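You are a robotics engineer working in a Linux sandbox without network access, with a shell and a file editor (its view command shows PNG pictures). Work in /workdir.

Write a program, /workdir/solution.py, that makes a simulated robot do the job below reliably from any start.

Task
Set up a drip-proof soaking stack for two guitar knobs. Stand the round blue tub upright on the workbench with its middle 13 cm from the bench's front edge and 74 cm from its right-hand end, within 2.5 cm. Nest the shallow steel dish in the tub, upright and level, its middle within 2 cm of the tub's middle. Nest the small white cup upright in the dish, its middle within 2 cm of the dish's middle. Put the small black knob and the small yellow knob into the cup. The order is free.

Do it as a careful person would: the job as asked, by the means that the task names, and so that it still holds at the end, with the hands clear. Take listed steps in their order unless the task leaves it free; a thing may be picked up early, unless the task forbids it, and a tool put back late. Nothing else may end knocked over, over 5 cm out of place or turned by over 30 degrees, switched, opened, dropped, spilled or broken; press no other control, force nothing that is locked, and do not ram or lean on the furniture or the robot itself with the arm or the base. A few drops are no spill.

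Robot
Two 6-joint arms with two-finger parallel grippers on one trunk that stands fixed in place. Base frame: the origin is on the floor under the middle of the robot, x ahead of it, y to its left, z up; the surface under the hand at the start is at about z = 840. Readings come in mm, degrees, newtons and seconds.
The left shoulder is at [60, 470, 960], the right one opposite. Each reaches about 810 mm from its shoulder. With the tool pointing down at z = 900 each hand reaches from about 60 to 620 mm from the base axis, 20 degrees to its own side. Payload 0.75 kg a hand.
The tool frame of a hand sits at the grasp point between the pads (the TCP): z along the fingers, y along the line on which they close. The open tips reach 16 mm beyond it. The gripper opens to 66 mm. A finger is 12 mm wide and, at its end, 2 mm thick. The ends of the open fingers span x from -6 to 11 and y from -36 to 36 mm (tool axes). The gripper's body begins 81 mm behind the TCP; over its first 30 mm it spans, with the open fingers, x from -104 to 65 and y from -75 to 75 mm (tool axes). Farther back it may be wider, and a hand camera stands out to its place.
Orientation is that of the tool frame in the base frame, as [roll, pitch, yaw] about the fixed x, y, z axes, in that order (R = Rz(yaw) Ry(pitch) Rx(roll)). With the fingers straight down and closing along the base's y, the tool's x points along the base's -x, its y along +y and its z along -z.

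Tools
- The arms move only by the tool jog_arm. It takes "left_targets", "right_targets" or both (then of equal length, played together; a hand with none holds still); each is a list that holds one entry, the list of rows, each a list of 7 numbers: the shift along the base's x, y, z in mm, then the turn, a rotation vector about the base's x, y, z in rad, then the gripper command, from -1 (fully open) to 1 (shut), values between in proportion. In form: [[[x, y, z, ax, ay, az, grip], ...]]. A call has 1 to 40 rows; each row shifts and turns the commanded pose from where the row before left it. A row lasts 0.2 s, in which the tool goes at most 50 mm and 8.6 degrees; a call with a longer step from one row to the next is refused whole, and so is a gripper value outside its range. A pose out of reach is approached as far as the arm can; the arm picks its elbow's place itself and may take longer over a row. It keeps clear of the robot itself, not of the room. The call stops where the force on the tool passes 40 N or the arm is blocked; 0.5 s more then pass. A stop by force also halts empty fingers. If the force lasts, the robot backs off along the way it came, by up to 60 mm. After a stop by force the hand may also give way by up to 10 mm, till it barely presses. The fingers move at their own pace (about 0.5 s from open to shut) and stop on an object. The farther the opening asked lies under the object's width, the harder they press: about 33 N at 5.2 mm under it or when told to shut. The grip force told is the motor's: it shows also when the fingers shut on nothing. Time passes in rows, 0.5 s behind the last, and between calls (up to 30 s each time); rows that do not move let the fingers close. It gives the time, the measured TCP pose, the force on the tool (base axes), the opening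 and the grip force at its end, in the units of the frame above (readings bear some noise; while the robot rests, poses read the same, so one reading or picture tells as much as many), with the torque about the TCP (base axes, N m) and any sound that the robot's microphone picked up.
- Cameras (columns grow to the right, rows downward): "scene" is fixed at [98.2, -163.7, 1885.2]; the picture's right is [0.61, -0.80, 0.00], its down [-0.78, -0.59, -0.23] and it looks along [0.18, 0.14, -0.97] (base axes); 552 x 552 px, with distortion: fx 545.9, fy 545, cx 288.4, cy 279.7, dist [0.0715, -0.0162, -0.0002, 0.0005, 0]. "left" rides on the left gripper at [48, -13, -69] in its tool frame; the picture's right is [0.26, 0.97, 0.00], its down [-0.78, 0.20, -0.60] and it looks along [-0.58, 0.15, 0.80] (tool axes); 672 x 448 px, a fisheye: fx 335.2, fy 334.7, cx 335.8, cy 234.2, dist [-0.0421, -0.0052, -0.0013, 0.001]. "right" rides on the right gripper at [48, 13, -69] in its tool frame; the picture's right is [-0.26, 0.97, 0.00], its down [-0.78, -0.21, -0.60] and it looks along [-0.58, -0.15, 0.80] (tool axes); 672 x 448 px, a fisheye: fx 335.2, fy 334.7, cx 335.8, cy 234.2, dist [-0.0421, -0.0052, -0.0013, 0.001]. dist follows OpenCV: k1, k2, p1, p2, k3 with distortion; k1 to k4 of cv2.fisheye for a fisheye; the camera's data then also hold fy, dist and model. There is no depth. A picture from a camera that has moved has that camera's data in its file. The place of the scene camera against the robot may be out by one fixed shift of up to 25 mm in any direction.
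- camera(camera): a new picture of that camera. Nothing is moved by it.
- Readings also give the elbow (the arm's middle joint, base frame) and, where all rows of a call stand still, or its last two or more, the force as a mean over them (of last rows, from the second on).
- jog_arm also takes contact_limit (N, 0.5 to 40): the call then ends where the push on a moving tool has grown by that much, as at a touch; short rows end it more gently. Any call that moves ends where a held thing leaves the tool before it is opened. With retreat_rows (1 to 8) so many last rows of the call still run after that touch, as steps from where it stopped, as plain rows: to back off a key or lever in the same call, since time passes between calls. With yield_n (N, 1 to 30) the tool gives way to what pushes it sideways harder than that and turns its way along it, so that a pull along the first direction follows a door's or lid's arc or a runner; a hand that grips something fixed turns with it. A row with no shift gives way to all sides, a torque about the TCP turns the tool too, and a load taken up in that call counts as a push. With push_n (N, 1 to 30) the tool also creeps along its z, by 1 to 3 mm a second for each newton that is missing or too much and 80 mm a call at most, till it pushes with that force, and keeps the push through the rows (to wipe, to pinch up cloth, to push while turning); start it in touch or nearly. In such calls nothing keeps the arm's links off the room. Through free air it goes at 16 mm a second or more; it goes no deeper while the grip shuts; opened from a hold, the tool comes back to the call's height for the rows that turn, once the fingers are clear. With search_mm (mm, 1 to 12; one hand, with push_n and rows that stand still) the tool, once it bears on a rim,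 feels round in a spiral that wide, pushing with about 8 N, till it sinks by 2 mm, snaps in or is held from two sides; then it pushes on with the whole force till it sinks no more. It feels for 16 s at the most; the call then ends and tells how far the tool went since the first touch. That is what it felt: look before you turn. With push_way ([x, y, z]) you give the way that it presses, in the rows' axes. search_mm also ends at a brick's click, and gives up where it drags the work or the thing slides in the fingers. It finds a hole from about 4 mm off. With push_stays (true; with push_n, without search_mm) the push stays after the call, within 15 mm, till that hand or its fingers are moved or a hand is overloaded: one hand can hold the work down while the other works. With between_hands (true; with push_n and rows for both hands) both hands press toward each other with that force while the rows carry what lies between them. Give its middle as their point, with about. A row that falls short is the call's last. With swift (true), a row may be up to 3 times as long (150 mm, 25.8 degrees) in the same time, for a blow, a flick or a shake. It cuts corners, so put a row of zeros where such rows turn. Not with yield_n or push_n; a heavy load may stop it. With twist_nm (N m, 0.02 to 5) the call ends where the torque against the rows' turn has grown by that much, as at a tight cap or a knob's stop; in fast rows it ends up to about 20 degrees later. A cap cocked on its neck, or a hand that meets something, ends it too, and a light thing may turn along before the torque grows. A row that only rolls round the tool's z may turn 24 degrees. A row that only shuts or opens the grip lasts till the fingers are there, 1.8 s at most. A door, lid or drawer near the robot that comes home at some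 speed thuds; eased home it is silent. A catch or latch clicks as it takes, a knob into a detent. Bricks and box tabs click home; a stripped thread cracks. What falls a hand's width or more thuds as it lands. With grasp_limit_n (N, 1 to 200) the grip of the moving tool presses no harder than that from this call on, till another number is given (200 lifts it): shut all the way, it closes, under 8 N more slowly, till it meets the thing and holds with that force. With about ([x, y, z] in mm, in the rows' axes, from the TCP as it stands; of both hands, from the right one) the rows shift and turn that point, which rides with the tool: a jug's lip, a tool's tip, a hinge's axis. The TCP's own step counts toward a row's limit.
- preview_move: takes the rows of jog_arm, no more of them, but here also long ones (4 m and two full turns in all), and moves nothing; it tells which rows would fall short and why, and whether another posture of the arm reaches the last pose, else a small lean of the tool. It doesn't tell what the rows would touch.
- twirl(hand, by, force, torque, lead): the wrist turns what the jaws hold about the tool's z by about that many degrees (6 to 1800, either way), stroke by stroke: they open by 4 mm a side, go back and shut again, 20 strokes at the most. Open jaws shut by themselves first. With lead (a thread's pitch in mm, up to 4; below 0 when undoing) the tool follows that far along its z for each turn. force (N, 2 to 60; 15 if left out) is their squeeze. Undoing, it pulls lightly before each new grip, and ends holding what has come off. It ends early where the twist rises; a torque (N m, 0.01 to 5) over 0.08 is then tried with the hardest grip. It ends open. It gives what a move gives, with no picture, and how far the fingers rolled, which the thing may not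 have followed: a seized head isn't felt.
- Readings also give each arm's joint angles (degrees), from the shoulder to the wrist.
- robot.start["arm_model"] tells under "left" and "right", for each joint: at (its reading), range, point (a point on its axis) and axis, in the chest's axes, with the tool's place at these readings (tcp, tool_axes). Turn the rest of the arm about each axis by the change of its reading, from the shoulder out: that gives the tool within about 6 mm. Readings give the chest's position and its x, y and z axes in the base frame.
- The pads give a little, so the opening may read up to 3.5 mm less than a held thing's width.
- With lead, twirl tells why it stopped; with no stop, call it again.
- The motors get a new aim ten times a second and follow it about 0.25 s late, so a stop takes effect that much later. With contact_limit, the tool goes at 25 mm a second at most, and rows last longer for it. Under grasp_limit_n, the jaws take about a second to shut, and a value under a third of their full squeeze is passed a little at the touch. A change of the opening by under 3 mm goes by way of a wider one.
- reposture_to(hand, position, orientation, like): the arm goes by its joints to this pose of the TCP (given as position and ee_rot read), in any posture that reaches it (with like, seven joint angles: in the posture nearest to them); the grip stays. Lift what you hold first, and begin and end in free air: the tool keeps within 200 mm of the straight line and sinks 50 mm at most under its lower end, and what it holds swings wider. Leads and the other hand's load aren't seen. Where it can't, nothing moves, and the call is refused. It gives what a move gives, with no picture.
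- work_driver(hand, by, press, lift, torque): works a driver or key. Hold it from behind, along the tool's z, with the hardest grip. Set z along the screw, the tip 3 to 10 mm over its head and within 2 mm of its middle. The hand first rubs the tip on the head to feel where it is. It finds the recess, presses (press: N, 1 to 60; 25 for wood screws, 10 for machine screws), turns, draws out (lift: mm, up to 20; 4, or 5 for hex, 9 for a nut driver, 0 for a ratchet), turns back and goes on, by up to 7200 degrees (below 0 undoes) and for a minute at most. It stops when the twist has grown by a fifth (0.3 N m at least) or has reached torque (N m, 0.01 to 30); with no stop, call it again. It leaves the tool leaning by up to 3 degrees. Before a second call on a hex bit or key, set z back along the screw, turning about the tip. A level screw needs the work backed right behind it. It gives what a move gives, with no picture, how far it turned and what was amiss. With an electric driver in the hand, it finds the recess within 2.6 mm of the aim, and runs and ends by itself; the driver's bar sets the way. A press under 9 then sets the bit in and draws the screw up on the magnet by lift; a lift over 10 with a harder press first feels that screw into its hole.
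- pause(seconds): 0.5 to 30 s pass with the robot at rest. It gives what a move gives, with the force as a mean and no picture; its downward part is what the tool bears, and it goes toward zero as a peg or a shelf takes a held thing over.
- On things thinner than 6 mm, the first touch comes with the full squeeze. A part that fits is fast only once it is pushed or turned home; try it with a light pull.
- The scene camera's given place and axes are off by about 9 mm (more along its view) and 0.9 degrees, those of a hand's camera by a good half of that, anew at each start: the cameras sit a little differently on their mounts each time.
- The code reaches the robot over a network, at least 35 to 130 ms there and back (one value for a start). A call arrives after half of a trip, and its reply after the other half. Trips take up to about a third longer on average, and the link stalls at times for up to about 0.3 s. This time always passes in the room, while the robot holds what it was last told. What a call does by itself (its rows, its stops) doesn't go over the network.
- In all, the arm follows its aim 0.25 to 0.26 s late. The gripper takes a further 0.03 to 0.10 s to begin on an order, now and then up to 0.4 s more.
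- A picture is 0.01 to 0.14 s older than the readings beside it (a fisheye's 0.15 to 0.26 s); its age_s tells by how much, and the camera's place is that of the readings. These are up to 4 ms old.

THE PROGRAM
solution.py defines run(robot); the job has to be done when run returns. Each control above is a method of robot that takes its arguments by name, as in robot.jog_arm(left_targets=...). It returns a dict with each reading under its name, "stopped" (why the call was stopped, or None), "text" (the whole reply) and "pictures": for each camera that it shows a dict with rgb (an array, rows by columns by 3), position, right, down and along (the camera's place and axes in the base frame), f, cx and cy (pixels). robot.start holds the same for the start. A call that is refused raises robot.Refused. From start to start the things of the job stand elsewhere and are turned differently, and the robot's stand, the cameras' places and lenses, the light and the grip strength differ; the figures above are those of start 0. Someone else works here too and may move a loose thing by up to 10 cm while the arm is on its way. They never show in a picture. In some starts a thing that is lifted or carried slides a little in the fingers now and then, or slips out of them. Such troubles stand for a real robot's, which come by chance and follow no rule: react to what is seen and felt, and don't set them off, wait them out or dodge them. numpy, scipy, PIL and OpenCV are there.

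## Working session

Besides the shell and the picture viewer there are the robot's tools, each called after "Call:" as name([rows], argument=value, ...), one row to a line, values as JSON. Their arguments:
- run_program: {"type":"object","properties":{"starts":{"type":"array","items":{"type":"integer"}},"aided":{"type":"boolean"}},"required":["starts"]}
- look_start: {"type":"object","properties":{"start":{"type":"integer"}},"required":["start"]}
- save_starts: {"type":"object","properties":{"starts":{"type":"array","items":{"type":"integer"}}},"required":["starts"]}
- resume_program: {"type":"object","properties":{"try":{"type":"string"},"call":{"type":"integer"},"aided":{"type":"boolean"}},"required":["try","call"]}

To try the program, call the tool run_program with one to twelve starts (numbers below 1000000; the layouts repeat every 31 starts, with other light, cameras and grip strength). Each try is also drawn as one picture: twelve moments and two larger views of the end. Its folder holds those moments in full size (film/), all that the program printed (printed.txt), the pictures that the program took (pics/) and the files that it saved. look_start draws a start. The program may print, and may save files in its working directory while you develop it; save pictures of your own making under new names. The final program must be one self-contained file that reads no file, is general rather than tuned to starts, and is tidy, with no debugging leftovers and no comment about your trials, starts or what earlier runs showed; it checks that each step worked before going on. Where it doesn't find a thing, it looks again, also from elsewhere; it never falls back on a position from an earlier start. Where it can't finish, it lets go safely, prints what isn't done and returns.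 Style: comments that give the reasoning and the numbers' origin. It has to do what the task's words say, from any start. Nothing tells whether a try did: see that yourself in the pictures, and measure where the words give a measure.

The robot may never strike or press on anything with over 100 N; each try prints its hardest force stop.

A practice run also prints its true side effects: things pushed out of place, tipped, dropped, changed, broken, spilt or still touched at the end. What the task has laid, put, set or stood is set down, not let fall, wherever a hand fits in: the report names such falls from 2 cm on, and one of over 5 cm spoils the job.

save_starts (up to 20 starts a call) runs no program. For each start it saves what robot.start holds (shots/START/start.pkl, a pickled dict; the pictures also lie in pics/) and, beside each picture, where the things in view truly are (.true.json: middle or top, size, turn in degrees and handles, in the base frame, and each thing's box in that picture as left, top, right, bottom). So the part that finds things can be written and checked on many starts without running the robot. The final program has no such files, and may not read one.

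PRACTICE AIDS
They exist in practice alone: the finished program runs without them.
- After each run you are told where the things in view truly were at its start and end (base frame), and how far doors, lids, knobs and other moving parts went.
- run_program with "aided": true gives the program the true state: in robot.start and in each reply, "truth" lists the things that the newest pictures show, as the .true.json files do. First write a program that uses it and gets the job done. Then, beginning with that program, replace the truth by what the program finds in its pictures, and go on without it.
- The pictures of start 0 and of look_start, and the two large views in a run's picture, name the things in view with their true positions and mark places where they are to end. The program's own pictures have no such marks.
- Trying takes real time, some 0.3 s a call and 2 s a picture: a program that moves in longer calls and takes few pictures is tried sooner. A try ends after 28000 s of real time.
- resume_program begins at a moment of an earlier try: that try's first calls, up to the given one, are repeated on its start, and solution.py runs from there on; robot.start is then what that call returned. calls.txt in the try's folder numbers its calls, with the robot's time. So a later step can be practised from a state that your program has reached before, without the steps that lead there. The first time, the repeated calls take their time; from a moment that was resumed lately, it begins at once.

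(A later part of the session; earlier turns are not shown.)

Call:
run_program(starts=[220,221,222,223,205,207,208,200,201,202,203,204], aided=false)

```text
start 220: the program ran to its end; ended at 328 s after 128 calls; force stops 0; side effects: none; picture: runs/016_start220/film.png
truly, at the start (base frame, mm): plastic tub middle [300.0, 260.0, 875.0], turned 86.0 degrees; workbench front edge top [325.0, -20.0, 840.0], turned -90.0 degrees; steel parts dish middle [356.0, -241.0, 852.0], turned -90.0 degrees; floor tub top [300.0, 260.0, 844.0], turned 86.0 degrees; dosing cup middle [245.0, -253.0, 868.0], turned -91.0 degrees; parts dish top [356.0, -241.0, 844.0], turned -90.0 degrees; spare knob middle [454.0, -309.0, 846.0], turned -94.0 degrees; spare knob middle [248.0, -420.0, 846.0], turned 71.0 degrees; spare fretboard middle [520.0, -260.0, 843.0], turned -88.0 degrees; felt polishing pad middle [560.0, 100.0, 863.0], turned -90.0 degrees; polish tin middle [540.0, 180.0, 850.0], turned -90.0 degrees; fret brush middle [615.0, 10.0, 857.0], turned -20.0 degrees; fret file middle [588.0, -430.0, 845.0], turned -86.0 degrees; string winder middle [602.0, -79.0, 848.0], turned -65.0 degrees; used potentiometer middle [602.0, 133.0, 854.0], turned -60.0 degrees; cross screwdriver middle [520.0, 300.0, 852.0], turned -86.0 degrees
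truly, at the end (base frame, mm): plastic tub middle [324.0, -24.0, 875.0], turned 64.0 degrees; workbench front edge top [325.0, -20.0, 840.0], turned -90.0 degrees; steel parts dish middle [319.0, -24.0, 856.0], turned -83.0 degrees; floor tub top [324.0, -24.0, 844.0], turned 64.0 degrees; dosing cup middle [320.0, -23.0, 876.0], turned -81.0 degrees; parts dish top [319.0, -24.0, 848.0], turned -83.0 degrees; spare knob middle [321.0, -22.0, 871.0], turned -57.0 degrees; masking tape scrap middle [520.0, 455.0, 841.0]; pliers middle [522.0, -600.0, 848.0], turned -100.0 degrees; cross screwdriver middle [520.0, 300.0, 852.0], turned -86.0 degrees; fret file middle [588.0, -430.0, 845.0], turned -86.0 degrees; wire clipping middle [574.0, 370.0, 841.0], turned -70.0 degrees; masking tape scrap middle [595.0, 445.0, 841.0]; spare fretboard middle [520.0, -260.0, 843.0], turned -88.0 degrees; rubber stamp middle [670.0, -370.0, 879.0], turned -90.0 degrees; wiring jig middle [640.0, 315.0, 860.0], turned -90.0 degrees
truly, parts that move: ground wire turns from 0 (shut) to 12 (open) degrees: 3.9 at the start, 3.9 to 3.9 on the way, 3.9 at the end; second tool cabinet drawer slides from 0 (shut) to 365 (open) mm: 0 at the start, 0 to 0 on the way, 0 at the end; cleaner start button slides from 0 (shut) to 2 (open) mm: -0 at the start, -0 to -0 on the way, -0 at the end

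start 221: the program ran to its end; ended at 319 s after 127 calls; force stops 0; side effects: none; picture: runs/016_start221/film.png
truly, at the start (base frame, mm): plastic tub middle [366.0, 292.0, 875.0], turned 82.0 degrees; workbench front edge top [325.0, -20.0, 840.0], turned -90.0 degrees; steel parts dish middle [354.0, -240.0, 852.0], turned 91.0 degrees; floor tub top [366.0, 292.0, 844.0], turned 82.0 degrees; dosing cup middle [260.0, -178.0, 868.0], turned 178.0 degrees; parts dish top [354.0, -240.0, 844.0], turned 91.0 degrees; spare knob middle [282.0, -429.0, 846.0], turned -37.0 degrees; spare knob middle [274.0, -254.0, 846.0], turned -92.0 degrees; spare fretboard middle [520.0, -260.0, 843.0], turned -88.0 degrees; felt polishing pad middle [560.0, 100.0, 863.0], turned -90.0 degrees; polish tin middle [540.0, 180.0, 850.0], turned -90.0 degrees; fret file middle [588.0, -430.0, 845.0], turned -86.0 degrees; fret brush middle [615.0, 10.0, 857.0], turned -20.0 degrees; string winder middle [602.0, -79.0, 848.0], turned -65.0 degrees; used potentiometer middle [602.0, 133.0, 854.0], turned -60.0 degrees; job card middle [635.0, -240.0, 840.0]
truly, at the end (base frame, mm): plastic tub middle [327.0, -25.0, 875.0], turned 55.0 degrees; workbench front edge top [325.0, -20.0, 840.0], turned -90.0 degrees; steel parts dish middle [325.0, -25.0, 856.0], turned 120.0 degrees; floor tub top [327.0, -25.0, 844.0], turned 55.0 degrees; dosing cup middle [327.0, -23.0, 876.0], turned -179.0 degrees; parts dish top [325.0, -25.0, 848.0], turned 120.0 degrees; spare knob middle [318.0, -24.0, 875.0], turned 137.0 degrees; spare knob middle [329.0, -20.0, 858.0], turned -78.0 degrees; masking tape scrap middle [520.0, 455.0, 841.0]; pliers middle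 [522.0, -600.0, 848.0], turned -100.0 degrees; cross screwdriver middle [520.0, 300.0, 852.0], turned -86.0 degrees; fret file middle [588.0, -430.0, 845.0], turned -86.0 degrees; masking tape scrap middle [595.0, 445.0, 841.0]; spare fretboard middle [520.0, -260.0, 843.0], turned -88.0 degrees; rubber stamp middle [670.0, -370.0, 879.0], turned -90.0 degrees; wiring jig middle [640.0, 315.0, 860.0], turned -90.0 degrees
truly, parts that move: ground wire turns from 0 (shut) to 12 (open) degrees: 3.9 at the start, 3.9 to 3.9 on the way, 3.9 at the end; top tool cabinet drawer slides from 0 (shut) to 365 (open) mm: 0 at the start, 0 to 0 on the way, 0 at the end; second tool cabinet drawer slides from 0 (shut) to 365 (open) mm: 0 at the start, 0 to 0 on the way, 0 at the end

start 222: the program ran to its end; ended at 423 s after 165 calls; force stops 0; side effects: none; picture: runs/016_start222/film.png
truly, at the start (base frame, mm): plastic tub middle [368.0, 330.0, 875.0], turned 174.0 degrees; workbench front edge top [375.0, -20.0, 840.0], turned -90.0 degrees; steel parts dish middle [426.0, -238.0, 852.0], turned 12.0 degrees; floor tub top [368.0, 330.0, 844.0], turned 174.0 degrees; dosing cup middle [319.0, -194.0, 868.0], turned -26.0 degrees; parts dish top [426.0, -238.0, 844.0], turned 12.0 degrees; spare knob middle [500.0, -338.0, 846.0], turned 122.0 degrees; spare knob middle [335.0, -405.0, 846.0], turned -15.0 degrees; spare fretboard middle [570.0, -260.0, 843.0], turned -88.0 degrees; fret file middle [638.0, -430.0, 845.0], turned -86.0 degrees; job card middle [685.0, -240.0, 840.0]; rubber stamp middle [720.0, -370.0, 879.0], turned -90.0 degrees; felt polishing pad middle [610.0, 100.0, 863.0], turned -90.0 degrees; pliers middle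 [572.0, -600.0, 848.0], turned -100.0 degrees; polish tin middle [590.0, 180.0, 850.0], turned -90.0 degrees; string winder middle [652.0, -79.0, 848.0], turned -65.0 degrees
truly, at the end (base frame, mm): plastic tub middle [374.0, -21.0, 875.0], turned 136.0 degrees; workbench front edge top [375.0, -20.0, 840.0], turned -90.0 degrees; steel parts dish middle [372.0, -20.0, 856.0], turned 38.0 degrees; floor tub top [374.0, -21.0, 844.0], turned 136.0 degrees; dosing cup middle [372.0, -19.0, 876.0], turned -20.0 degrees; parts dish top [372.0, -20.0, 848.0], turned 38.0 degrees; spare knob middle [368.0, -13.0, 871.0], turned 156.0 degrees; spare knob middle [372.0, -18.0, 858.0], turned 24.0 degrees; masking tape scrap middle [570.0, 455.0, 841.0]; pliers middle [572.0, -600.0, 848.0], turned -100.0 degrees; cross screwdriver middle [570.0, 300.0, 852.0], turned -86.0 degrees; spare fretboard middle [570.0, -260.0, 843.0], turned -88.0 degrees; fret file middle [638.0, -430.0, 845.0], turned -86.0 degrees; masking tape scrap middle [645.0, 445.0, 841.0]
truly, parts that move: ground wire turns from 0 (shut) to 12 (open) degrees: 3.9 at the start, 3.9 to 3.9 on the way, 3.9 at the end; cleaner start button slides from 0 (shut) to 2 (open) mm: -0 at the start, -0 to -0 on the way, -0 at the end

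start 223: the program ran to its end; ended at 375 s after 147 calls; force stops 0; side effects: none; picture: runs/016_start223/film.png
truly, at the start (base frame, mm): plastic tub middle [375.0, 376.0, 875.0], turned 82.0 degrees; workbench front edge top [375.0, 30.0, 840.0], turned -90.0 degrees; steel parts dish middle [444.0, -180.0, 852.0], turned 76.0 degrees; floor tub top [375.0, 376.0, 844.0], turned 82.0 degrees; dosing cup middle [291.0, -127.0, 868.0], turned -123.0 degrees; parts dish top [444.0, -180.0, 844.0], turned 76.0 degrees; spare knob middle [390.0, -331.0, 846.0], turned -46.0 degrees; spare knob middle [334.0, -315.0, 846.0], turned 100.0 degrees; spare fretboard middle [570.0, -210.0, 843.0], turned -88.0 degrees; felt polishing pad middle [610.0, 150.0, 863.0], turned -90.0 degrees; polish tin middle [590.0, 230.0, 850.0], turned -90.0 degrees; string winder middle [652.0, -29.0, 848.0], turned -65.0 degrees; fret file middle [638.0, -380.0, 845.0], turned -86.0 degrees; job card middle [685.0, -190.0, 840.0]
truly, at the end (base frame, mm): plastic tub middle [374.0, 30.0, 875.0], turned 35.0 degrees; workbench front edge top [375.0, 30.0, 840.0], turned -90.0 degrees; steel parts dish middle [374.0, 29.0, 856.0], turned 96.0 degrees; floor tub top [374.0, 30.0, 844.0], turned 35.0 degrees; dosing cup middle [375.0, 28.0, 876.0], turned -121.0 degrees; parts dish top [374.0, 29.0, 848.0], turned 96.0 degrees; spare knob middle [376.0, 28.0, 871.0], turned -13.0 degrees; pliers middle [572.0, -550.0, 848.0], turned -100.0 degrees; masking tape scrap middle [570.0, 505.0, 841.0]; cross screwdriver middle [570.0, 350.0, 852.0], turned -86.0 degrees; masking tape scrap middle [645.0, 495.0, 841.0]; fret file middle [638.0, -380.0, 845.0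], turned -86.0 degrees; spare fretboard middle [570.0, -210.0, 843.0], turned -88.0 degrees; polish tin middle [590.0, 230.0, 850.0], turned -90.0 degrees; wiring jig middle [690.0, 365.0, 860.0], turned -90.0 degrees
truly, parts that move: ground wire turns from 0 (shut) to 12 (open) degrees: 3.9 at the start, 3.9 to 3.9 on the way, 3.9 at the end; second tool cabinet drawer slides from 0 (shut) to 365 (open) mm: 0 at the start, 0 to 0 on the way, 0 at the end

start 205: the program ran to its end; ended at 330 s after 125 calls; force stops 0; side effects: none; picture: runs/016_start205/film.png
truly, at the start (base frame, mm): plastic tub middle [343.0, 285.0, 875.0], turned 11.0 degrees; workbench front edge top [325.0, -20.0, 840.0], turned -90.0 degrees; steel parts dish middle [391.0, -244.0, 852.0], turned 32.0 degrees; floor tub top [343.0, 285.0, 844.0], turned 11.0 degrees; dosing cup middle [273.0, -208.0, 868.0], turned -164.0 degrees; parts dish top [391.0, -244.0, 844.0], turned 32.0 degrees; spare knob middle [309.0, -405.0, 846.0], turned 159.0 degrees; spare knob middle [254.0, -421.0, 846.0], turned -112.0 degrees; masking tape scrap middle [520.0, 455.0, 841.0]; cross screwdriver middle [520.0, 300.0, 852.0], turned -86.0 degrees; masking tape scrap middle [595.0, 445.0, 841.0]; wire clipping middle [574.0, 370.0, 841.0], turned -70.0 degrees; spare fretboard middle [520.0, -260.0, 843.0], turned -88.0 degrees; wire clipping middle [569.0, 324.0, 841.0], turned -115.0 degrees; ground wire middle [647.0, 314.0, 886.0], turned to 3.9 degrees (shut 0.0, open 12.0); wire clipping middle [574.0, 271.0, 841.0], turned 70.0 degrees
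truly, at the end (base frame, mm): plastic tub middle [319.0, -26.0, 875.0], turned -23.0 degrees; workbench front edge top [325.0, -20.0, 840.0], turned -90.0 degrees; steel parts dish middle [321.0, -30.0, 856.0], turned 50.0 degrees; floor tub top [319.0, -26.0, 844.0], turned -23.0 degrees; dosing cup middle [323.0, -30.0, 876.0], turned -151.0 degrees; parts dish top [321.0, -30.0, 848.0], turned 50.0 degrees; spare knob middle [324.0, -31.0, 871.0], turned -148.0 degrees; masking tape scrap middle [520.0, 455.0, 841.0]; pliers middle [522.0, -600.0, 848.0], turned -100.0 degrees; cross screwdriver middle [520.0, 300.0, 852.0], turned -86.0 degrees; fret file middle [588.0, -430.0, 845.0], turned -86.0 degrees; wire clipping middle [574.0, 370.0, 841.0], turned -70.0 degrees; masking tape scrap middle [595.0, 445.0, 841.0]; spare fretboard middle [520.0, -260.0, 843.0], turned -88.0 degrees; wire clipping middle [569.0, 324.0, 841.0], turned -115.0 degrees; wire clipping middle [574.0, 271.0, 841.0], turned 70.0 degrees
truly, parts that move: ground wire turns from 0 (shut) to 12 (open) degrees: 3.9 at the start, 3.9 to 3.9 on the way, 3.9 at the end; top tool cabinet drawer slides from 0 (shut) to 365 (open) mm: 0 at the start, 0 to 0 on the way, 0 at the end; second tool cabinet drawer slides from 0 (shut) to 365 (open) mm: 0 at the start, 0 to 0 on the way, 0 at the end
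looking again: the black knob has been moved

start 207: the program ran to its end; ended at 345 s after 135 calls; force stops 0; side effects: none; picture: runs/016_start207/film.png
truly, at the start (base frame, mm): plastic tub middle [311.0, 128.0, 875.0], turned 100.0 degrees; workbench front edge top [325.0, -70.0, 840.0], turned -90.0 degrees; steel parts dish middle [382.0, -294.0, 852.0], turned 95.0 degrees; floor tub top [311.0, 128.0, 844.0], turned 100.0 degrees; dosing cup middle [232.0, -331.0, 868.0], turned 120.0 degrees; parts dish top [382.0, -294.0, 844.0], turned 95.0 degrees; spare knob middle [294.0, -314.0, 846.0], turned -132.0 degrees; spare knob middle [311.0, -436.0, 846.0], turned 102.0 degrees; masking tape scrap middle [520.0, 405.0, 841.0]; masking tape scrap middle [595.0, 395.0, 841.0]; spare fretboard middle [520.0, -310.0, 843.0], turned -88.0 degrees; cross screwdriver middle [520.0, 250.0, 852.0], turned -86.0 degrees; fret file middle [588.0, -480.0, 845.0], turned -86.0 degrees; spring cavity cover middle [680.0, 725.0, 965.0], turned -104.0 degrees; wiring jig middle [640.0, 265.0, 860.0], turned -90.0 degrees; pliers middle [522.0, -650.0, 848.0], turned -100.0 degrees
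truly, at the end (base frame, mm): plastic tub middle [324.0, -74.0, 875.0], turned 95.0 degrees; workbench front edge top [325.0, -70.0, 840.0], turned -90.0 degrees; steel parts dish middle [325.0, -76.0, 856.0], turned 121.0 degrees; floor tub top [324.0, -74.0, 844.0], turned 95.0 degrees; dosing cup middle [326.0, -76.0, 876.0], turned 137.0 degrees; parts dish top [325.0, -76.0, 848.0], turned 121.0 degrees; spare knob middle [327.0, -76.0, 871.0], turned -109.0 degrees; masking tape scrap middle [520.0, 405.0, 841.0]; spare fretboard middle [520.0, -310.0, 843.0], turned -88.0 degrees; pliers middle [522.0, -650.0, 848.0], turned -100.0 degrees; fret file middle [588.0, -480.0, 845.0], turned -86.0 degrees; cross screwdriver middle [520.0, 250.0, 852.0], turned -86.0 degrees; masking tape scrap middle [595.0, 395.0, 841.0]; rubber stamp middle [670.0, -420.0, 879.0], turned -90.0 degrees; ground wire middle [647.0, 264.0, 886.0], turned to 3.9 degrees (shut 0.0, open 12.0); job card middle [635.0, -290.0, 840.0]
truly, parts that move: ground wire turns from 0 (shut) to 12 (open) degrees: 3.9 at the start, 3.9 to 3.9 on the way, 3.9 at the end; top tool cabinet drawer slides from 0 (shut) to 365 (open) mm: 0 at the start, 0 to 0 on the way, 0 at the end; second tool cabinet drawer slides from 0 (shut) to 365 (open) mm: 0 at the start, 0 to 0 on the way, 0 at the end
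looking again: the left hand was stopped: stopped in row 15 (left hand): the held thing left the tool; the commanded pose is now the measured one

start 208: the program ran to its end; ended at 361 s after 142 calls; force stops 0; side effects: none; picture: runs/016_start208/film.png
truly, at the start (base frame, mm): plastic tub middle [412.0, 200.0, 875.0], turned 74.0 degrees; workbench front edge top [375.0, -20.0, 840.0], turned -90.0 degrees; steel parts dish middle [427.0, -230.0, 852.0], turned -5.0 degrees; floor tub top [412.0, 200.0, 844.0], turned 74.0 degrees; dosing cup middle [319.0, -239.0, 868.0], turned -10.0 degrees; parts dish top [427.0, -230.0, 844.0], turned -5.0 degrees; spare knob middle [397.0, -422.0, 846.0], turned 63.0 degrees; spare knob middle [342.0, -361.0, 846.0], turned -9.0 degrees; spare fretboard middle [570.0, -260.0, 843.0], turned -88.0 degrees; fret file middle [638.0, -430.0, 845.0], turned -86.0 degrees; pliers middle [572.0, -600.0, 848.0], turned -100.0 degrees; rubber stamp middle [720.0, -370.0, 879.0], turned -90.0 degrees; job card middle [685.0, -240.0, 840.0]; felt polishing pad middle [610.0, 100.0, 863.0], turned -90.0 degrees; polish tin middle [590.0, 180.0, 850.0], turned -90.0 degrees; ink pad middle [750.0, -490.0, 848.0], turned -90.0 degrees
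truly, at the end (base frame, mm): plastic tub middle [377.0, -22.0, 875.0], turned 57.0 degrees; workbench front edge top [375.0, -20.0, 840.0], turned -90.0 degrees; steel parts dish middle [379.0, -22.0, 856.0], turned -10.0 degrees; floor tub top [377.0, -22.0, 844.0], turned 57.0 degrees; dosing cup middle [380.0, -21.0, 876.0], turned 3.0 degrees; parts dish top [379.0, -22.0, 848.0], turned -10.0 degrees; spare knob middle [381.0, -20.0, 871.0], turned 109.0 degrees; masking tape scrap middle [570.0, 455.0, 841.0]; pliers middle [572.0, -600.0, 848.0], turned -100.0 degrees; cross screwdriver middle [570.0, 300.0, 852.0], turned -86.0 degrees; spare fretboard middle [570.0, -260.0, 843.0], turned -88.0 degrees; fret file middle [638.0, -430.0, 845.0], turned -86.0 degrees; masking tape scrap middle [645.0, 445.0, 841.0]
truly, parts that move: ground wire turns from 0 (shut) to 12 (open) degrees: 3.9 at the start, 3.9 to 3.9 on the way, 3.9 at the end
looking again: the black knob has been moved
looking again: the right hand was stopped: stopped in row 8 (right hand): the held thing left the tool; the commanded pose is now the measured one

start 200: the program ran to its end; ended at 343 s after 132 calls; force stops 0; side effects: none; picture: runs/016_start200/film.png
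truly, at the start (base frame, mm): plastic tub middle [351.0, 281.0, 875.0], turned 171.0 degrees; workbench front edge top [375.0, -20.0, 840.0], turned -90.0 degrees; steel parts dish middle [454.0, -267.0, 852.0], turned 90.0 degrees; floor tub top [351.0, 281.0, 844.0], turned 171.0 degrees; dosing cup middle [334.0, -244.0, 868.0], turned 112.0 degrees; parts dish top [454.0, -267.0, 844.0], turned 90.0 degrees; spare knob middle [371.0, -400.0, 846.0], turned -113.0 degrees; spare knob middle [336.0, -343.0, 846.0], turned 91.0 degrees; felt polishing pad middle [610.0, 100.0, 863.0], turned -90.0 degrees; spare fretboard middle [570.0, -260.0, 843.0], turned -88.0 degrees; polish tin middle [590.0, 180.0, 850.0], turned -90.0 degrees; fret brush middle [665.0, 10.0, 857.0], turned -20.0 degrees; string winder middle [652.0, -79.0, 848.0], turned -65.0 degrees; used potentiometer middle [652.0, 133.0, 854.0], turned -60.0 degrees
truly, at the end (base frame, mm): plastic tub middle [386.0, -19.0, 875.0], turned 161.0 degrees; workbench front edge top [375.0, -20.0, 840.0], turned -90.0 degrees; steel parts dish middle [384.0, -19.0, 856.0], turned 118.0 degrees; floor tub top [386.0, -19.0, 844.0], turned 161.0 degrees; dosing cup middle [385.0, -18.0, 876.0], turned 128.0 degrees; parts dish top [384.0, -19.0, 848.0], turned 118.0 degrees; spare knob middle [386.0, -19.0, 871.0], turned -65.0 degrees; masking tape scrap middle [570.0, 455.0, 841.0]; pliers middle [572.0, -600.0, 848.0], turned -100.0 degrees; cross screwdriver middle [570.0, 300.0, 852.0], turned -86.0 degrees; spare fretboard middle [570.0, -260.0, 843.0], turned -88.0 degrees; fret file middle [638.0, -430.0, 845.0], turned -86.0 degrees; masking tape scrap middle [645.0, 445.0, 841.0]
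truly, parts that move: ground wire turns from 0 (shut) to 12 (open) degrees: 3.9 at the start, 3.9 to 3.9 on the way, 3.9 at the end
looking again: the fingers closed on nothing where the tub was

start 201: the program ran to its end; ended at 407 s after 169 calls; force stops 0; side effects: none; picture: runs/016_start201/film.png
truly, at the start (base frame, mm): plastic tub middle [303.0, 331.0, 875.0], turned 88.0 degrees; workbench front edge top [325.0, 30.0, 840.0], turned -90.0 degrees; steel parts dish middle [363.0, -168.0, 852.0], turned 77.0 degrees; floor tub top [303.0, 331.0, 844.0], turned 88.0 degrees; dosing cup middle [240.0, -202.0, 868.0], turned -13.0 degrees; parts dish top [363.0, -168.0, 844.0], turned 77.0 degrees; spare knob middle [388.0, -270.0, 846.0], turned 6.0 degrees; spare knob middle [233.0, -137.0, 846.0], turned 41.0 degrees; spare fretboard middle [520.0, -210.0, 843.0], turned -88.0 degrees; felt polishing pad middle [560.0, 150.0, 863.0], turned -90.0 degrees; polish tin middle [540.0, 230.0, 850.0], turned -90.0 degrees; fret brush middle [615.0, 60.0, 857.0], turned -20.0 degrees; string winder middle [602.0, -29.0, 848.0], turned -65.0 degrees; used potentiometer middle [602.0, 183.0, 854.0], turned -60.0 degrees; fret file middle [588.0, -380.0, 845.0], turned -86.0 degrees; cross screwdriver middle [520.0, 350.0, 852.0], turned -86.0 degrees
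truly, at the end (base frame, mm): plastic tub middle [325.0, 27.0, 875.0], turned 107.0 degrees; workbench front edge top [325.0, 30.0, 840.0], turned -90.0 degrees; steel parts dish middle [326.0, 24.0, 856.0], turned 104.0 degrees; floor tub top [325.0, 27.0, 844.0], turned 107.0 degrees; dosing cup middle [324.0, 24.0, 876.0], turned -8.0 degrees; parts dish top [326.0, 24.0, 848.0], turned 104.0 degrees; spare knob middle [328.0, 23.0, 871.0], turned 44.0 degrees; spare knob middle [326.0, 26.0, 858.0], turned 20.0 degrees; pliers middle [522.0, -550.0, 848.0], turned -100.0 degrees; masking tape scrap middle [520.0, 505.0, 841.0]; cross screwdriver middle [520.0, 350.0, 852.0], turned -86.0 degrees; masking tape scrap middle [595.0, 495.0, 841.0]; fret file middle [588.0, -380.0, 845.0], turned -86.0 degrees; spare fretboard middle [520.0, -210.0, 843.0], turned -88.0 degrees; polish tin middle [540.0, 230.0, 850.0], turned -90.0 degrees; wiring jig middle [640.0, 365.0, 860.0], turned -90.0 degrees
truly, parts that move: ground wire turns from 0 (shut) to 12 (open) degrees: 3.9 at the start, 3.9 to 3.9 on the way, 3.9 at the end
looking again: the fingers closed on nothing where the dish was

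start 202: the program ran to its end; ended at 320 s after 127 calls; force stops 0; side effects: none; picture: runs/016_start202/film.png
truly, at the start (base frame, mm): plastic tub middle [274.0, 189.0, 875.0], turned -87.0 degrees; workbench front edge top [325.0, -20.0, 840.0], turned -90.0 degrees; steel parts dish middle [398.0, -212.0, 852.0], turned 159.0 degrees; floor tub top [274.0, 189.0, 844.0], turned -87.0 degrees; dosing cup middle [233.0, -175.0, 868.0], turned 143.0 degrees; parts dish top [398.0, -212.0, 844.0], turned 159.0 degrees; spare knob middle [293.0, -430.0, 846.0], turned -45.0 degrees; spare knob middle [403.0, -305.0, 846.0], turned 8.0 degrees; felt polishing pad middle [560.0, 100.0, 863.0], turned -90.0 degrees; polish tin middle [540.0, 180.0, 850.0], turned -90.0 degrees; spare fretboard middle [520.0, -260.0, 843.0], turned -88.0 degrees; fret brush middle [615.0, 10.0, 857.0], turned -20.0 degrees; used potentiometer middle [602.0, 133.0, 854.0], turned -60.0 degrees; string winder middle [602.0, -79.0, 848.0], turned -65.0 degrees; cross screwdriver middle [520.0, 300.0, 852.0], turned -86.0 degrees; fret file middle [588.0, -430.0, 845.0], turned -86.0 degrees
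truly, at the end (base frame, mm): plastic tub middle [320.0, -21.0, 875.0], turned -100.0 degrees; workbench front edge top [325.0, -20.0, 840.0], turned -90.0 degrees; steel parts dish middle [320.0, -22.0, 856.0], turned 176.0 degrees; floor tub top [320.0, -21.0, 844.0], turned -100.0 degrees; dosing cup middle [323.0, -20.0, 876.0], turned 143.0 degrees; parts dish top [320.0, -22.0, 848.0], turned 176.0 degrees; spare knob middle [323.0, -21.0, 871.0], turned 6.0 degrees; masking tape scrap middle [520.0, 455.0, 841.0]; pliers middle [522.0, -600.0, 848.0], turned -100.0 degrees; cross screwdriver middle [520.0, 300.0, 852.0], turned -86.0 degrees; fret file middle [588.0, -430.0, 845.0], turned -86.0 degrees; wire clipping middle [574.0, 370.0, 841.0], turned -70.0 degrees; masking tape scrap middle [595.0, 445.0, 841.0]; spare fretboard middle [520.0, -260.0, 843.0], turned -88.0 degrees; wire clipping middle [569.0, 324.0, 841.0], turned -115.0 degrees; ground wire middle [647.0, 314.0, 886.0], turned to 3.9 degrees (shut 0.0, open 12.0)
truly, parts that move: ground wire turns from 0 (shut) to 12 (open) degrees: 3.9 at the start, 3.9 to 3.9 on the way, 3.9 at the end; cleaner start button slides from 0 (shut) to 2 (open) mm: -0 at the start, -0 to -0 on the way, -0 at the end

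start 203: the program ran to its end; ended at 321 s after 128 calls; force stops 0; side effects: none; picture: runs/016_start203/film.png
truly, at the start (base frame, mm): plastic tub middle [419.0, 235.0, 875.0], turned 170.0 degrees; workbench front edge top [375.0, -20.0, 840.0], turned -90.0 degrees; steel parts dish middle [434.0, -245.0, 852.0], turned 144.0 degrees; floor tub top [419.0, 235.0, 844.0], turned 170.0 degrees; dosing cup middle [315.0, -251.0, 868.0], turned -177.0 degrees; parts dish top [434.0, -245.0, 844.0], turned 144.0 degrees; spare knob middle [444.0, -340.0, 846.0], turned 180.0 degrees; spare knob middle [308.0, -348.0, 846.0], turned 145.0 degrees; spare fretboard middle [570.0, -260.0, 843.0], turned -88.0 degrees; felt polishing pad middle [610.0, 100.0, 863.0], turned -90.0 degrees; polish tin middle [590.0, 180.0, 850.0], turned -90.0 degrees; fret brush middle [665.0, 10.0, 857.0], turned -20.0 degrees; string winder middle [652.0, -79.0, 848.0], turned -65.0 degrees; used potentiometer middle [652.0, 133.0, 854.0], turned -60.0 degrees
truly, at the end (base frame, mm): plastic tub middle [368.0, -25.0, 875.0], turned 142.0 degrees; workbench front edge top [375.0, -20.0, 840.0], turned -90.0 degrees; steel parts dish middle [369.0, -29.0, 856.0], turned 145.0 degrees; floor tub top [368.0, -25.0, 844.0], turned 142.0 degrees; dosing cup middle [369.0, -29.0, 876.0], turned -162.0 degrees; parts dish top [369.0, -29.0, 848.0], turned 145.0 degrees; spare knob middle [365.0, -23.0, 871.0], turned 180.0 degrees; spare knob middle [368.0, -27.0, 858.0], turned 173.0 degrees; masking tape scrap middle [570.0, 455.0, 841.0]; pliers middle [572.0, -600.0, 848.0], turned -100.0 degrees; cross screwdriver middle [570.0, 300.0, 852.0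], turned -86.0 degrees; fret file middle [638.0, -430.0, 845.0], turned -86.0 degrees; spare fretboard middle [570.0, -260.0, 843.0], turned -88.0 degrees; masking tape scrap middle [645.0, 445.0, 841.0]; wire clipping middle [624.0, 271.0, 841.0], turned 70.0 degrees
truly, parts that move: ground wire turns from 0 (shut) to 12 (open) degrees: 3.9 at the start, 3.9 to 3.9 on the way, 3.9 at the end

start 204: the program ran to its end; ended at 326 s after 126 calls; force stops 0; side effects: none; picture: runs/016_start204/film.png
truly, at the start (base frame, mm): plastic tub middle [304.0, 149.0, 875.0], turned 2.0 degrees; workbench front edge top [325.0, -70.0, 840.0], turned -90.0 degrees; steel parts dish middle [404.0, -296.0, 852.0], turned -95.0 degrees; floor tub top [304.0, 149.0, 844.0], turned 2.0 degrees; dosing cup middle [230.0, -226.0, 868.0], turned -69.0 degrees; parts dish top [404.0, -296.0, 844.0], turned -95.0 degrees; spare knob middle [310.0, -410.0, 846.0], turned -46.0 degrees; spare knob middle [249.0, -475.0, 846.0], turned -61.0 degrees; masking tape scrap middle [520.0, 405.0, 841.0]; spare fretboard middle [520.0, -310.0, 843.0], turned -88.0 degrees; cross screwdriver middle [520.0, 250.0, 852.0], turned -86.0 degrees; masking tape scrap middle [595.0, 395.0, 841.0]; wire clipping middle [574.0, 320.0, 841.0], turned -70.0 degrees
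truly, at the end (base frame, mm): plastic tub middle [331.0, -72.0, 875.0], turned -4.0 degrees; workbench front edge top [325.0, -70.0, 840.0], turned -90.0 degrees; steel parts dish middle [327.0, -72.0, 856.0], turned -62.0 degrees; floor tub top [331.0, -72.0, 844.0], turned -4.0 degrees; dosing cup middle [328.0, -71.0, 876.0], turned -69.0 degrees; parts dish top [327.0, -72.0, 848.0], turned -62.0 degrees; spare knob middle [328.0, -72.0, 871.0], turned -5.0 degrees; masking tape scrap middle [520.0, 405.0, 841.0]; spare fretboard middle [520.0, -310.0, 843.0], turned -88.0 degrees; pliers middle [522.0, -650.0, 848.0], turned -100.0 degrees; fret file middle [588.0, -480.0, 845.0], turned -86.0 degrees; cross screwdriver middle [520.0, 250.0, 852.0], turned -86.0 degrees; masking tape scrap middle [595.0, 395.0, 841.0]; wire clipping middle [569.0, 274.0, 841.0], turned -115.0 degrees; rubber stamp middle [670.0, -420.0, 879.0], turned -90.0 degrees; ground wire middle [647.0, 264.0, 886.0], turned to 3.9 degrees (shut 0.0, open 12.0)
truly, parts that move: ground wire turns from 0 (shut) to 12 (open) degrees: 3.9 at the start, 3.9 to 3.9 on the way, 3.9 at the end; second tool cabinet drawer slides from 0 (shut) to 365 (open) mm: 0 at the start, 0 to 0 on the way, 0 at the end
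looking again: the cup has been moved
```

View /workdir/runs/016_start207/film.png

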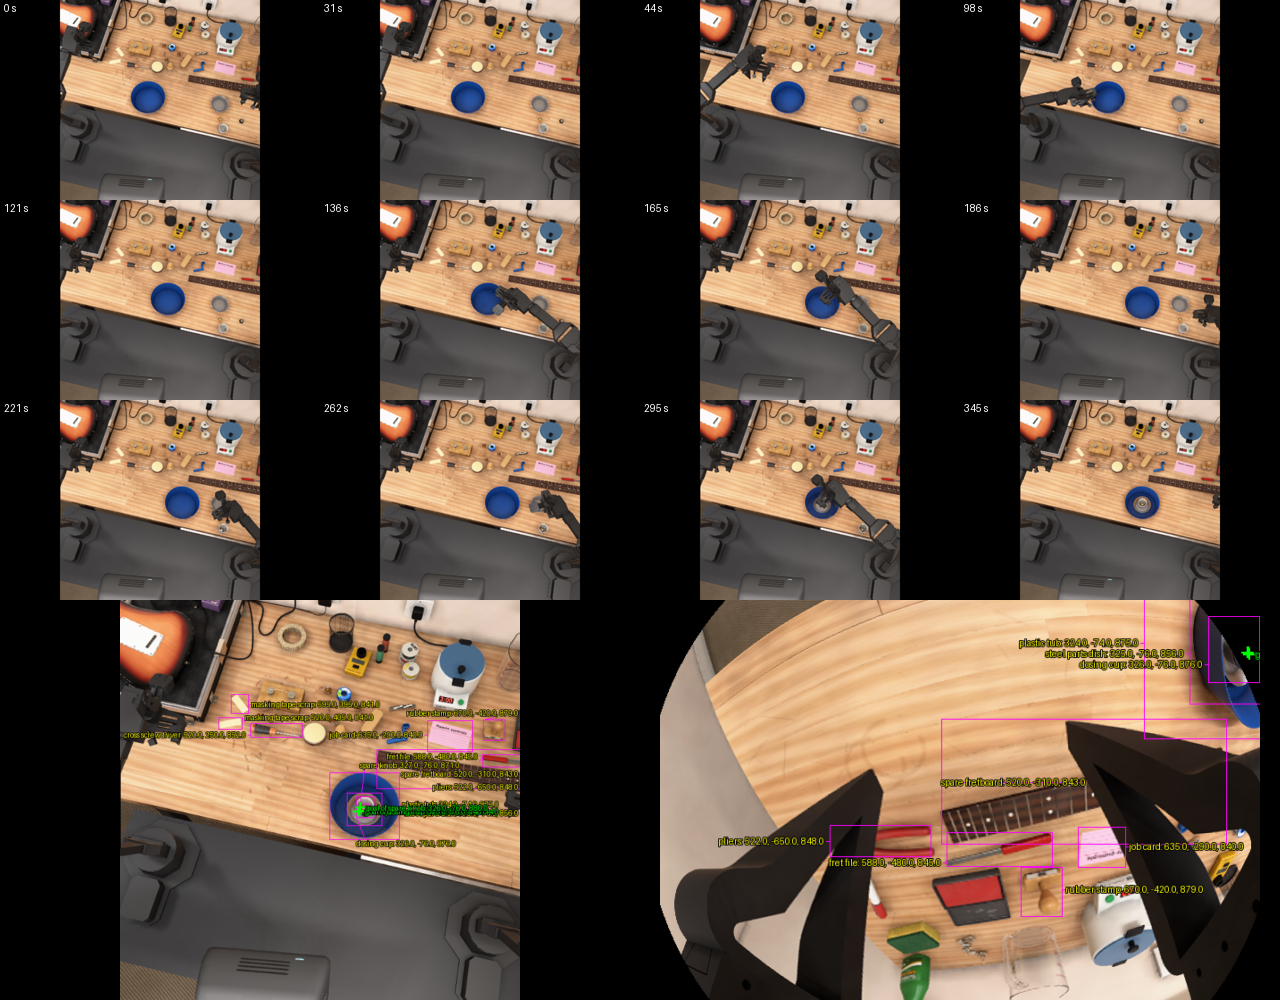

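View /workdir/runs/016_start208/film.png

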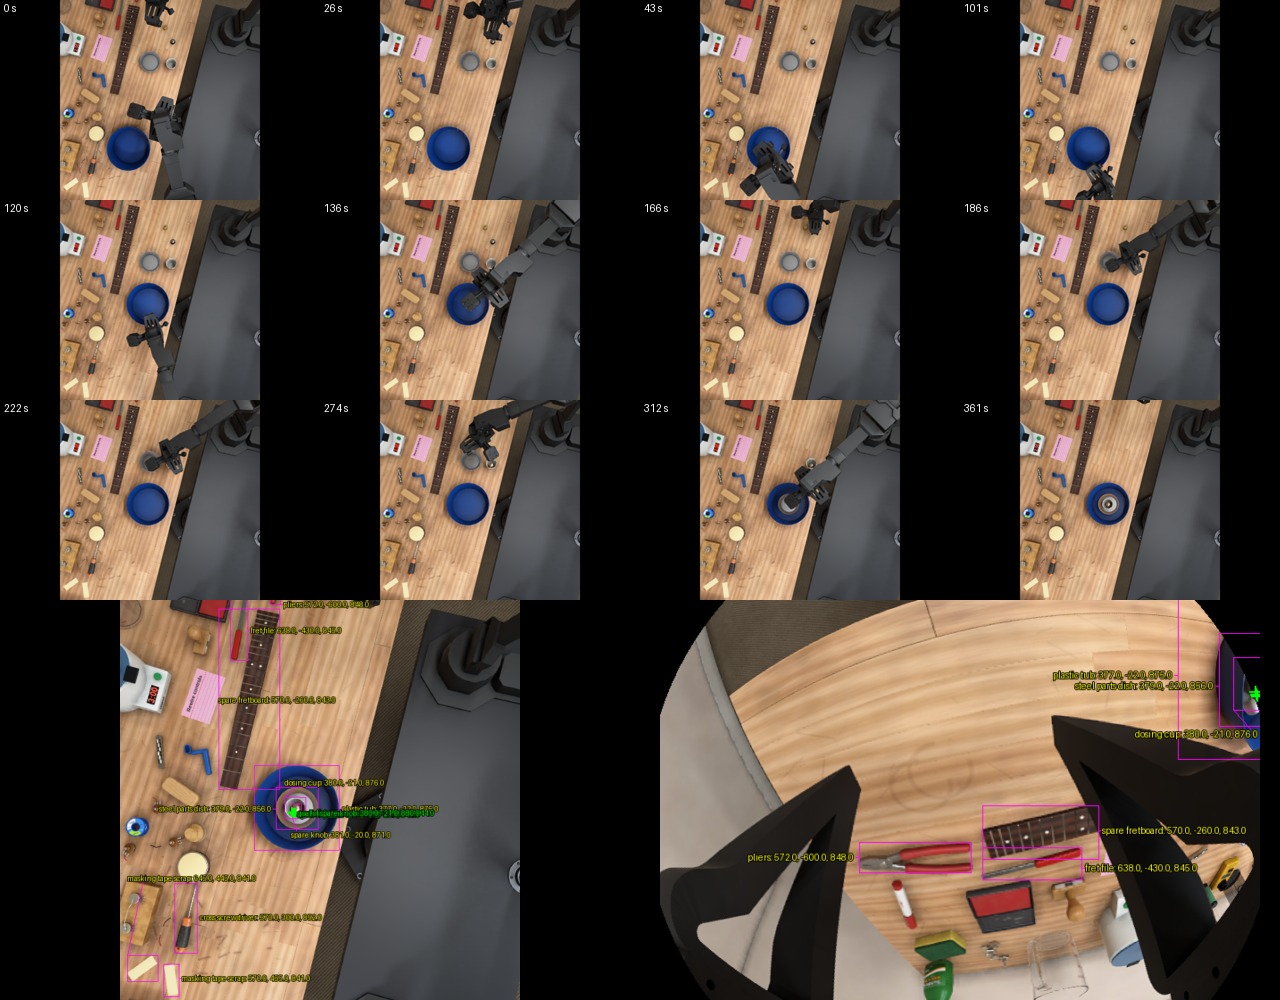

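```bash
cd /workdir && ls runs/016_start207 runs/016_start207/film; ls runs/016_start207/pics | tail -30; sed -n 1,140p runs/016_start207/calls.txt | cut -c1-150 | sed -n 20,60p
```

```text
runs/016_start207:
calls.txt
film
film.png
pics
printed.txt
solution.py

runs/016_start207/film:
00_0s.png
01_31s.png
02_44s.png
03_98s.png
04_121s.png
05_136s.png
06_165s.png
07_186s.png
08_221s.png
09_262s.png
10_295s.png
11_345s.png
068_right.json
068_right.png
070_right.json
070_right.png
074_right.json
074_right.png
083_right.json
083_right.png
094_right.json
094_right.png
097_right.json
097_right.png
107_right.json
107_right.png
117_right.json
117_right.png
120_right.json
120_right.png
130_right.json
130_right.png
139_right.json
139_right.png
142_right.json
142_right.png
150_right.json
150_right.png
159_right.json
159_right.png
161_right.json
161_right.png
20 53.5 s camera
21 92.1 s jog_arm
22 93.5 s jog_arm
23 93.6 s camera
24 95.3 s jog_arm
25 97.8 s jog_arm
26 100.7 s jog_arm
27 102.1 s jog_arm
28 104.2 s jog_arm
29 106.0 s jog_arm
30 109.5 s jog_arm
31 110.7 s jog_arm
32 112.1 s jog_arm
33 114.0 s jog_arm
34 115.5 s jog_arm
35 120.7 s jog_arm
36 128.4 s jog_arm
37 128.5 s camera
38 136.2 s jog_arm
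39 136.3 s camera
40 138.2 s jog_arm
41 140.4 s jog_arm
42 143.3 s jog_arm
43 144.7 s jog_arm
44 146.8 s jog_arm
45 148.5 s jog_arm
46 151.2 s jog_arm
47 154.1 s jog_arm
48 155.5 s jog_arm
49 157.6 s jog_arm
50 159.6 s jog_arm
51 164.6 s jog_arm
52 164.7 s camera
53 167.9 s jog_arm
54 168.0 s camera
55 175.6 s jog_arm
56 177.8 s jog_arm
57 178.0 s camera
58 179.8 s jog_arm
59 181.4 s jog_arm
60 183.4 s jog_arm
```

```bash
cd /workdir && grep -n -i "stop\|left the" runs/016_start208/calls.txt runs/016_start207/calls.txt | cut -c1-200; cat > dev/ends.py <<'EOF'
import sys,glob,cv2,numpy as np
tiles=[]
for run in sys.argv[1:]:
    p=sorted(glob.glob(run+'/pics/*_right.png'))
    # the last picture that the program took is the look into the cup
    im=cv2.imread(p[-2]); im=cv2.resize(im[:, 112:560],(320,320))
    cv2.putText(im,run.split('start')[-1],(5,20),0,0.7,(0,255,0),2); tiles.append(im)
while len(tiles)%4: tiles.append(np.zeros_like(tiles[0]))
cv2.imwrite('/workdir/dev/m1.png',np.vstack([np.hstack(tiles[i:i+4]) for i in range(0,len(tiles),4)]))
EOF
python3 dev/ends.py runs/016_*; ls runs/016_start208/pics | grep png | tr '\n' ' '; sed -n 75,142p runs/016_start208/calls.txt | awk '{printf "%s:%s:%s ", $1,$2,substr($4,1,3)}'
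```

```text
000_left.png 000_right.png 000_scene.png 004_right.png 007_right.png 009_right.png 012_right.png 014_right.png 017_right.png 020_left.png 022_left.png 025_left.png 027_left.png 031_left.png 052_right.png 054_right.png 058_right.png 063_right.png 072_right.png 084_right.png 088_right.png 097_right.png 107_right.png 111_right.png 123_right.png 127_right.png 136_right.png 146_right.png 149_right.png 157_right.png 166_right.png 168_right.png 75:214.5:jog 76:217.7:jog 77:217.8:cam 78:220.4:jog 79:222.2:jog 80:224.4:jog 81:225.6:jog 82:227.2:jog 83:229.2:jog 84:230.8:jog 85:233.0:jog 86:233.1:cam 87:241.2:jog 88:243.1:jog 89:243.2:cam 90:246.9:jog 91:248.9:jog 92:251.1:jog 93:252.3:jog 94:253.6:jog 95:255.6:jog 96:258.0:jog 97:259.2:jog 98:260.6:jog 99:266.7:jog 100:266.8:cam 101:274.4:jog 102:276.2:jog 103:276.3:cam 104:277.9:jog 105:279.9:jog 106:282.2:jog 107:283.5:jog 108:285.6:jog 109:288.4:jog 110:291.6:jog 111:291.7:cam 112:294.2:jog 113:297.2:jog 114:298.4:jog 115:301.2:jog 116:302.6:jog 117:304.6:jog 118:306.6:jog 119:311.9:jog 120:312.0:cam 121:318.3:jog 122:319.7:jog 123:319.7:cam 124:321.8:jog 125:324.4:jog 126:326.8:jog 127:328.8:jog 128:331.2:jog 129:335.7:jog 130:335.8:cam 131:338.7:jog 132:341.4:jog 133:343.8:jog 134:345.2:jog 135:347.2:jog 136:349.0:jog 137:351.5:jog 138:351.6:cam 139:354.0:jog 140:354.1:cam 141:360.0:jog 142:361.4:jog 
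```

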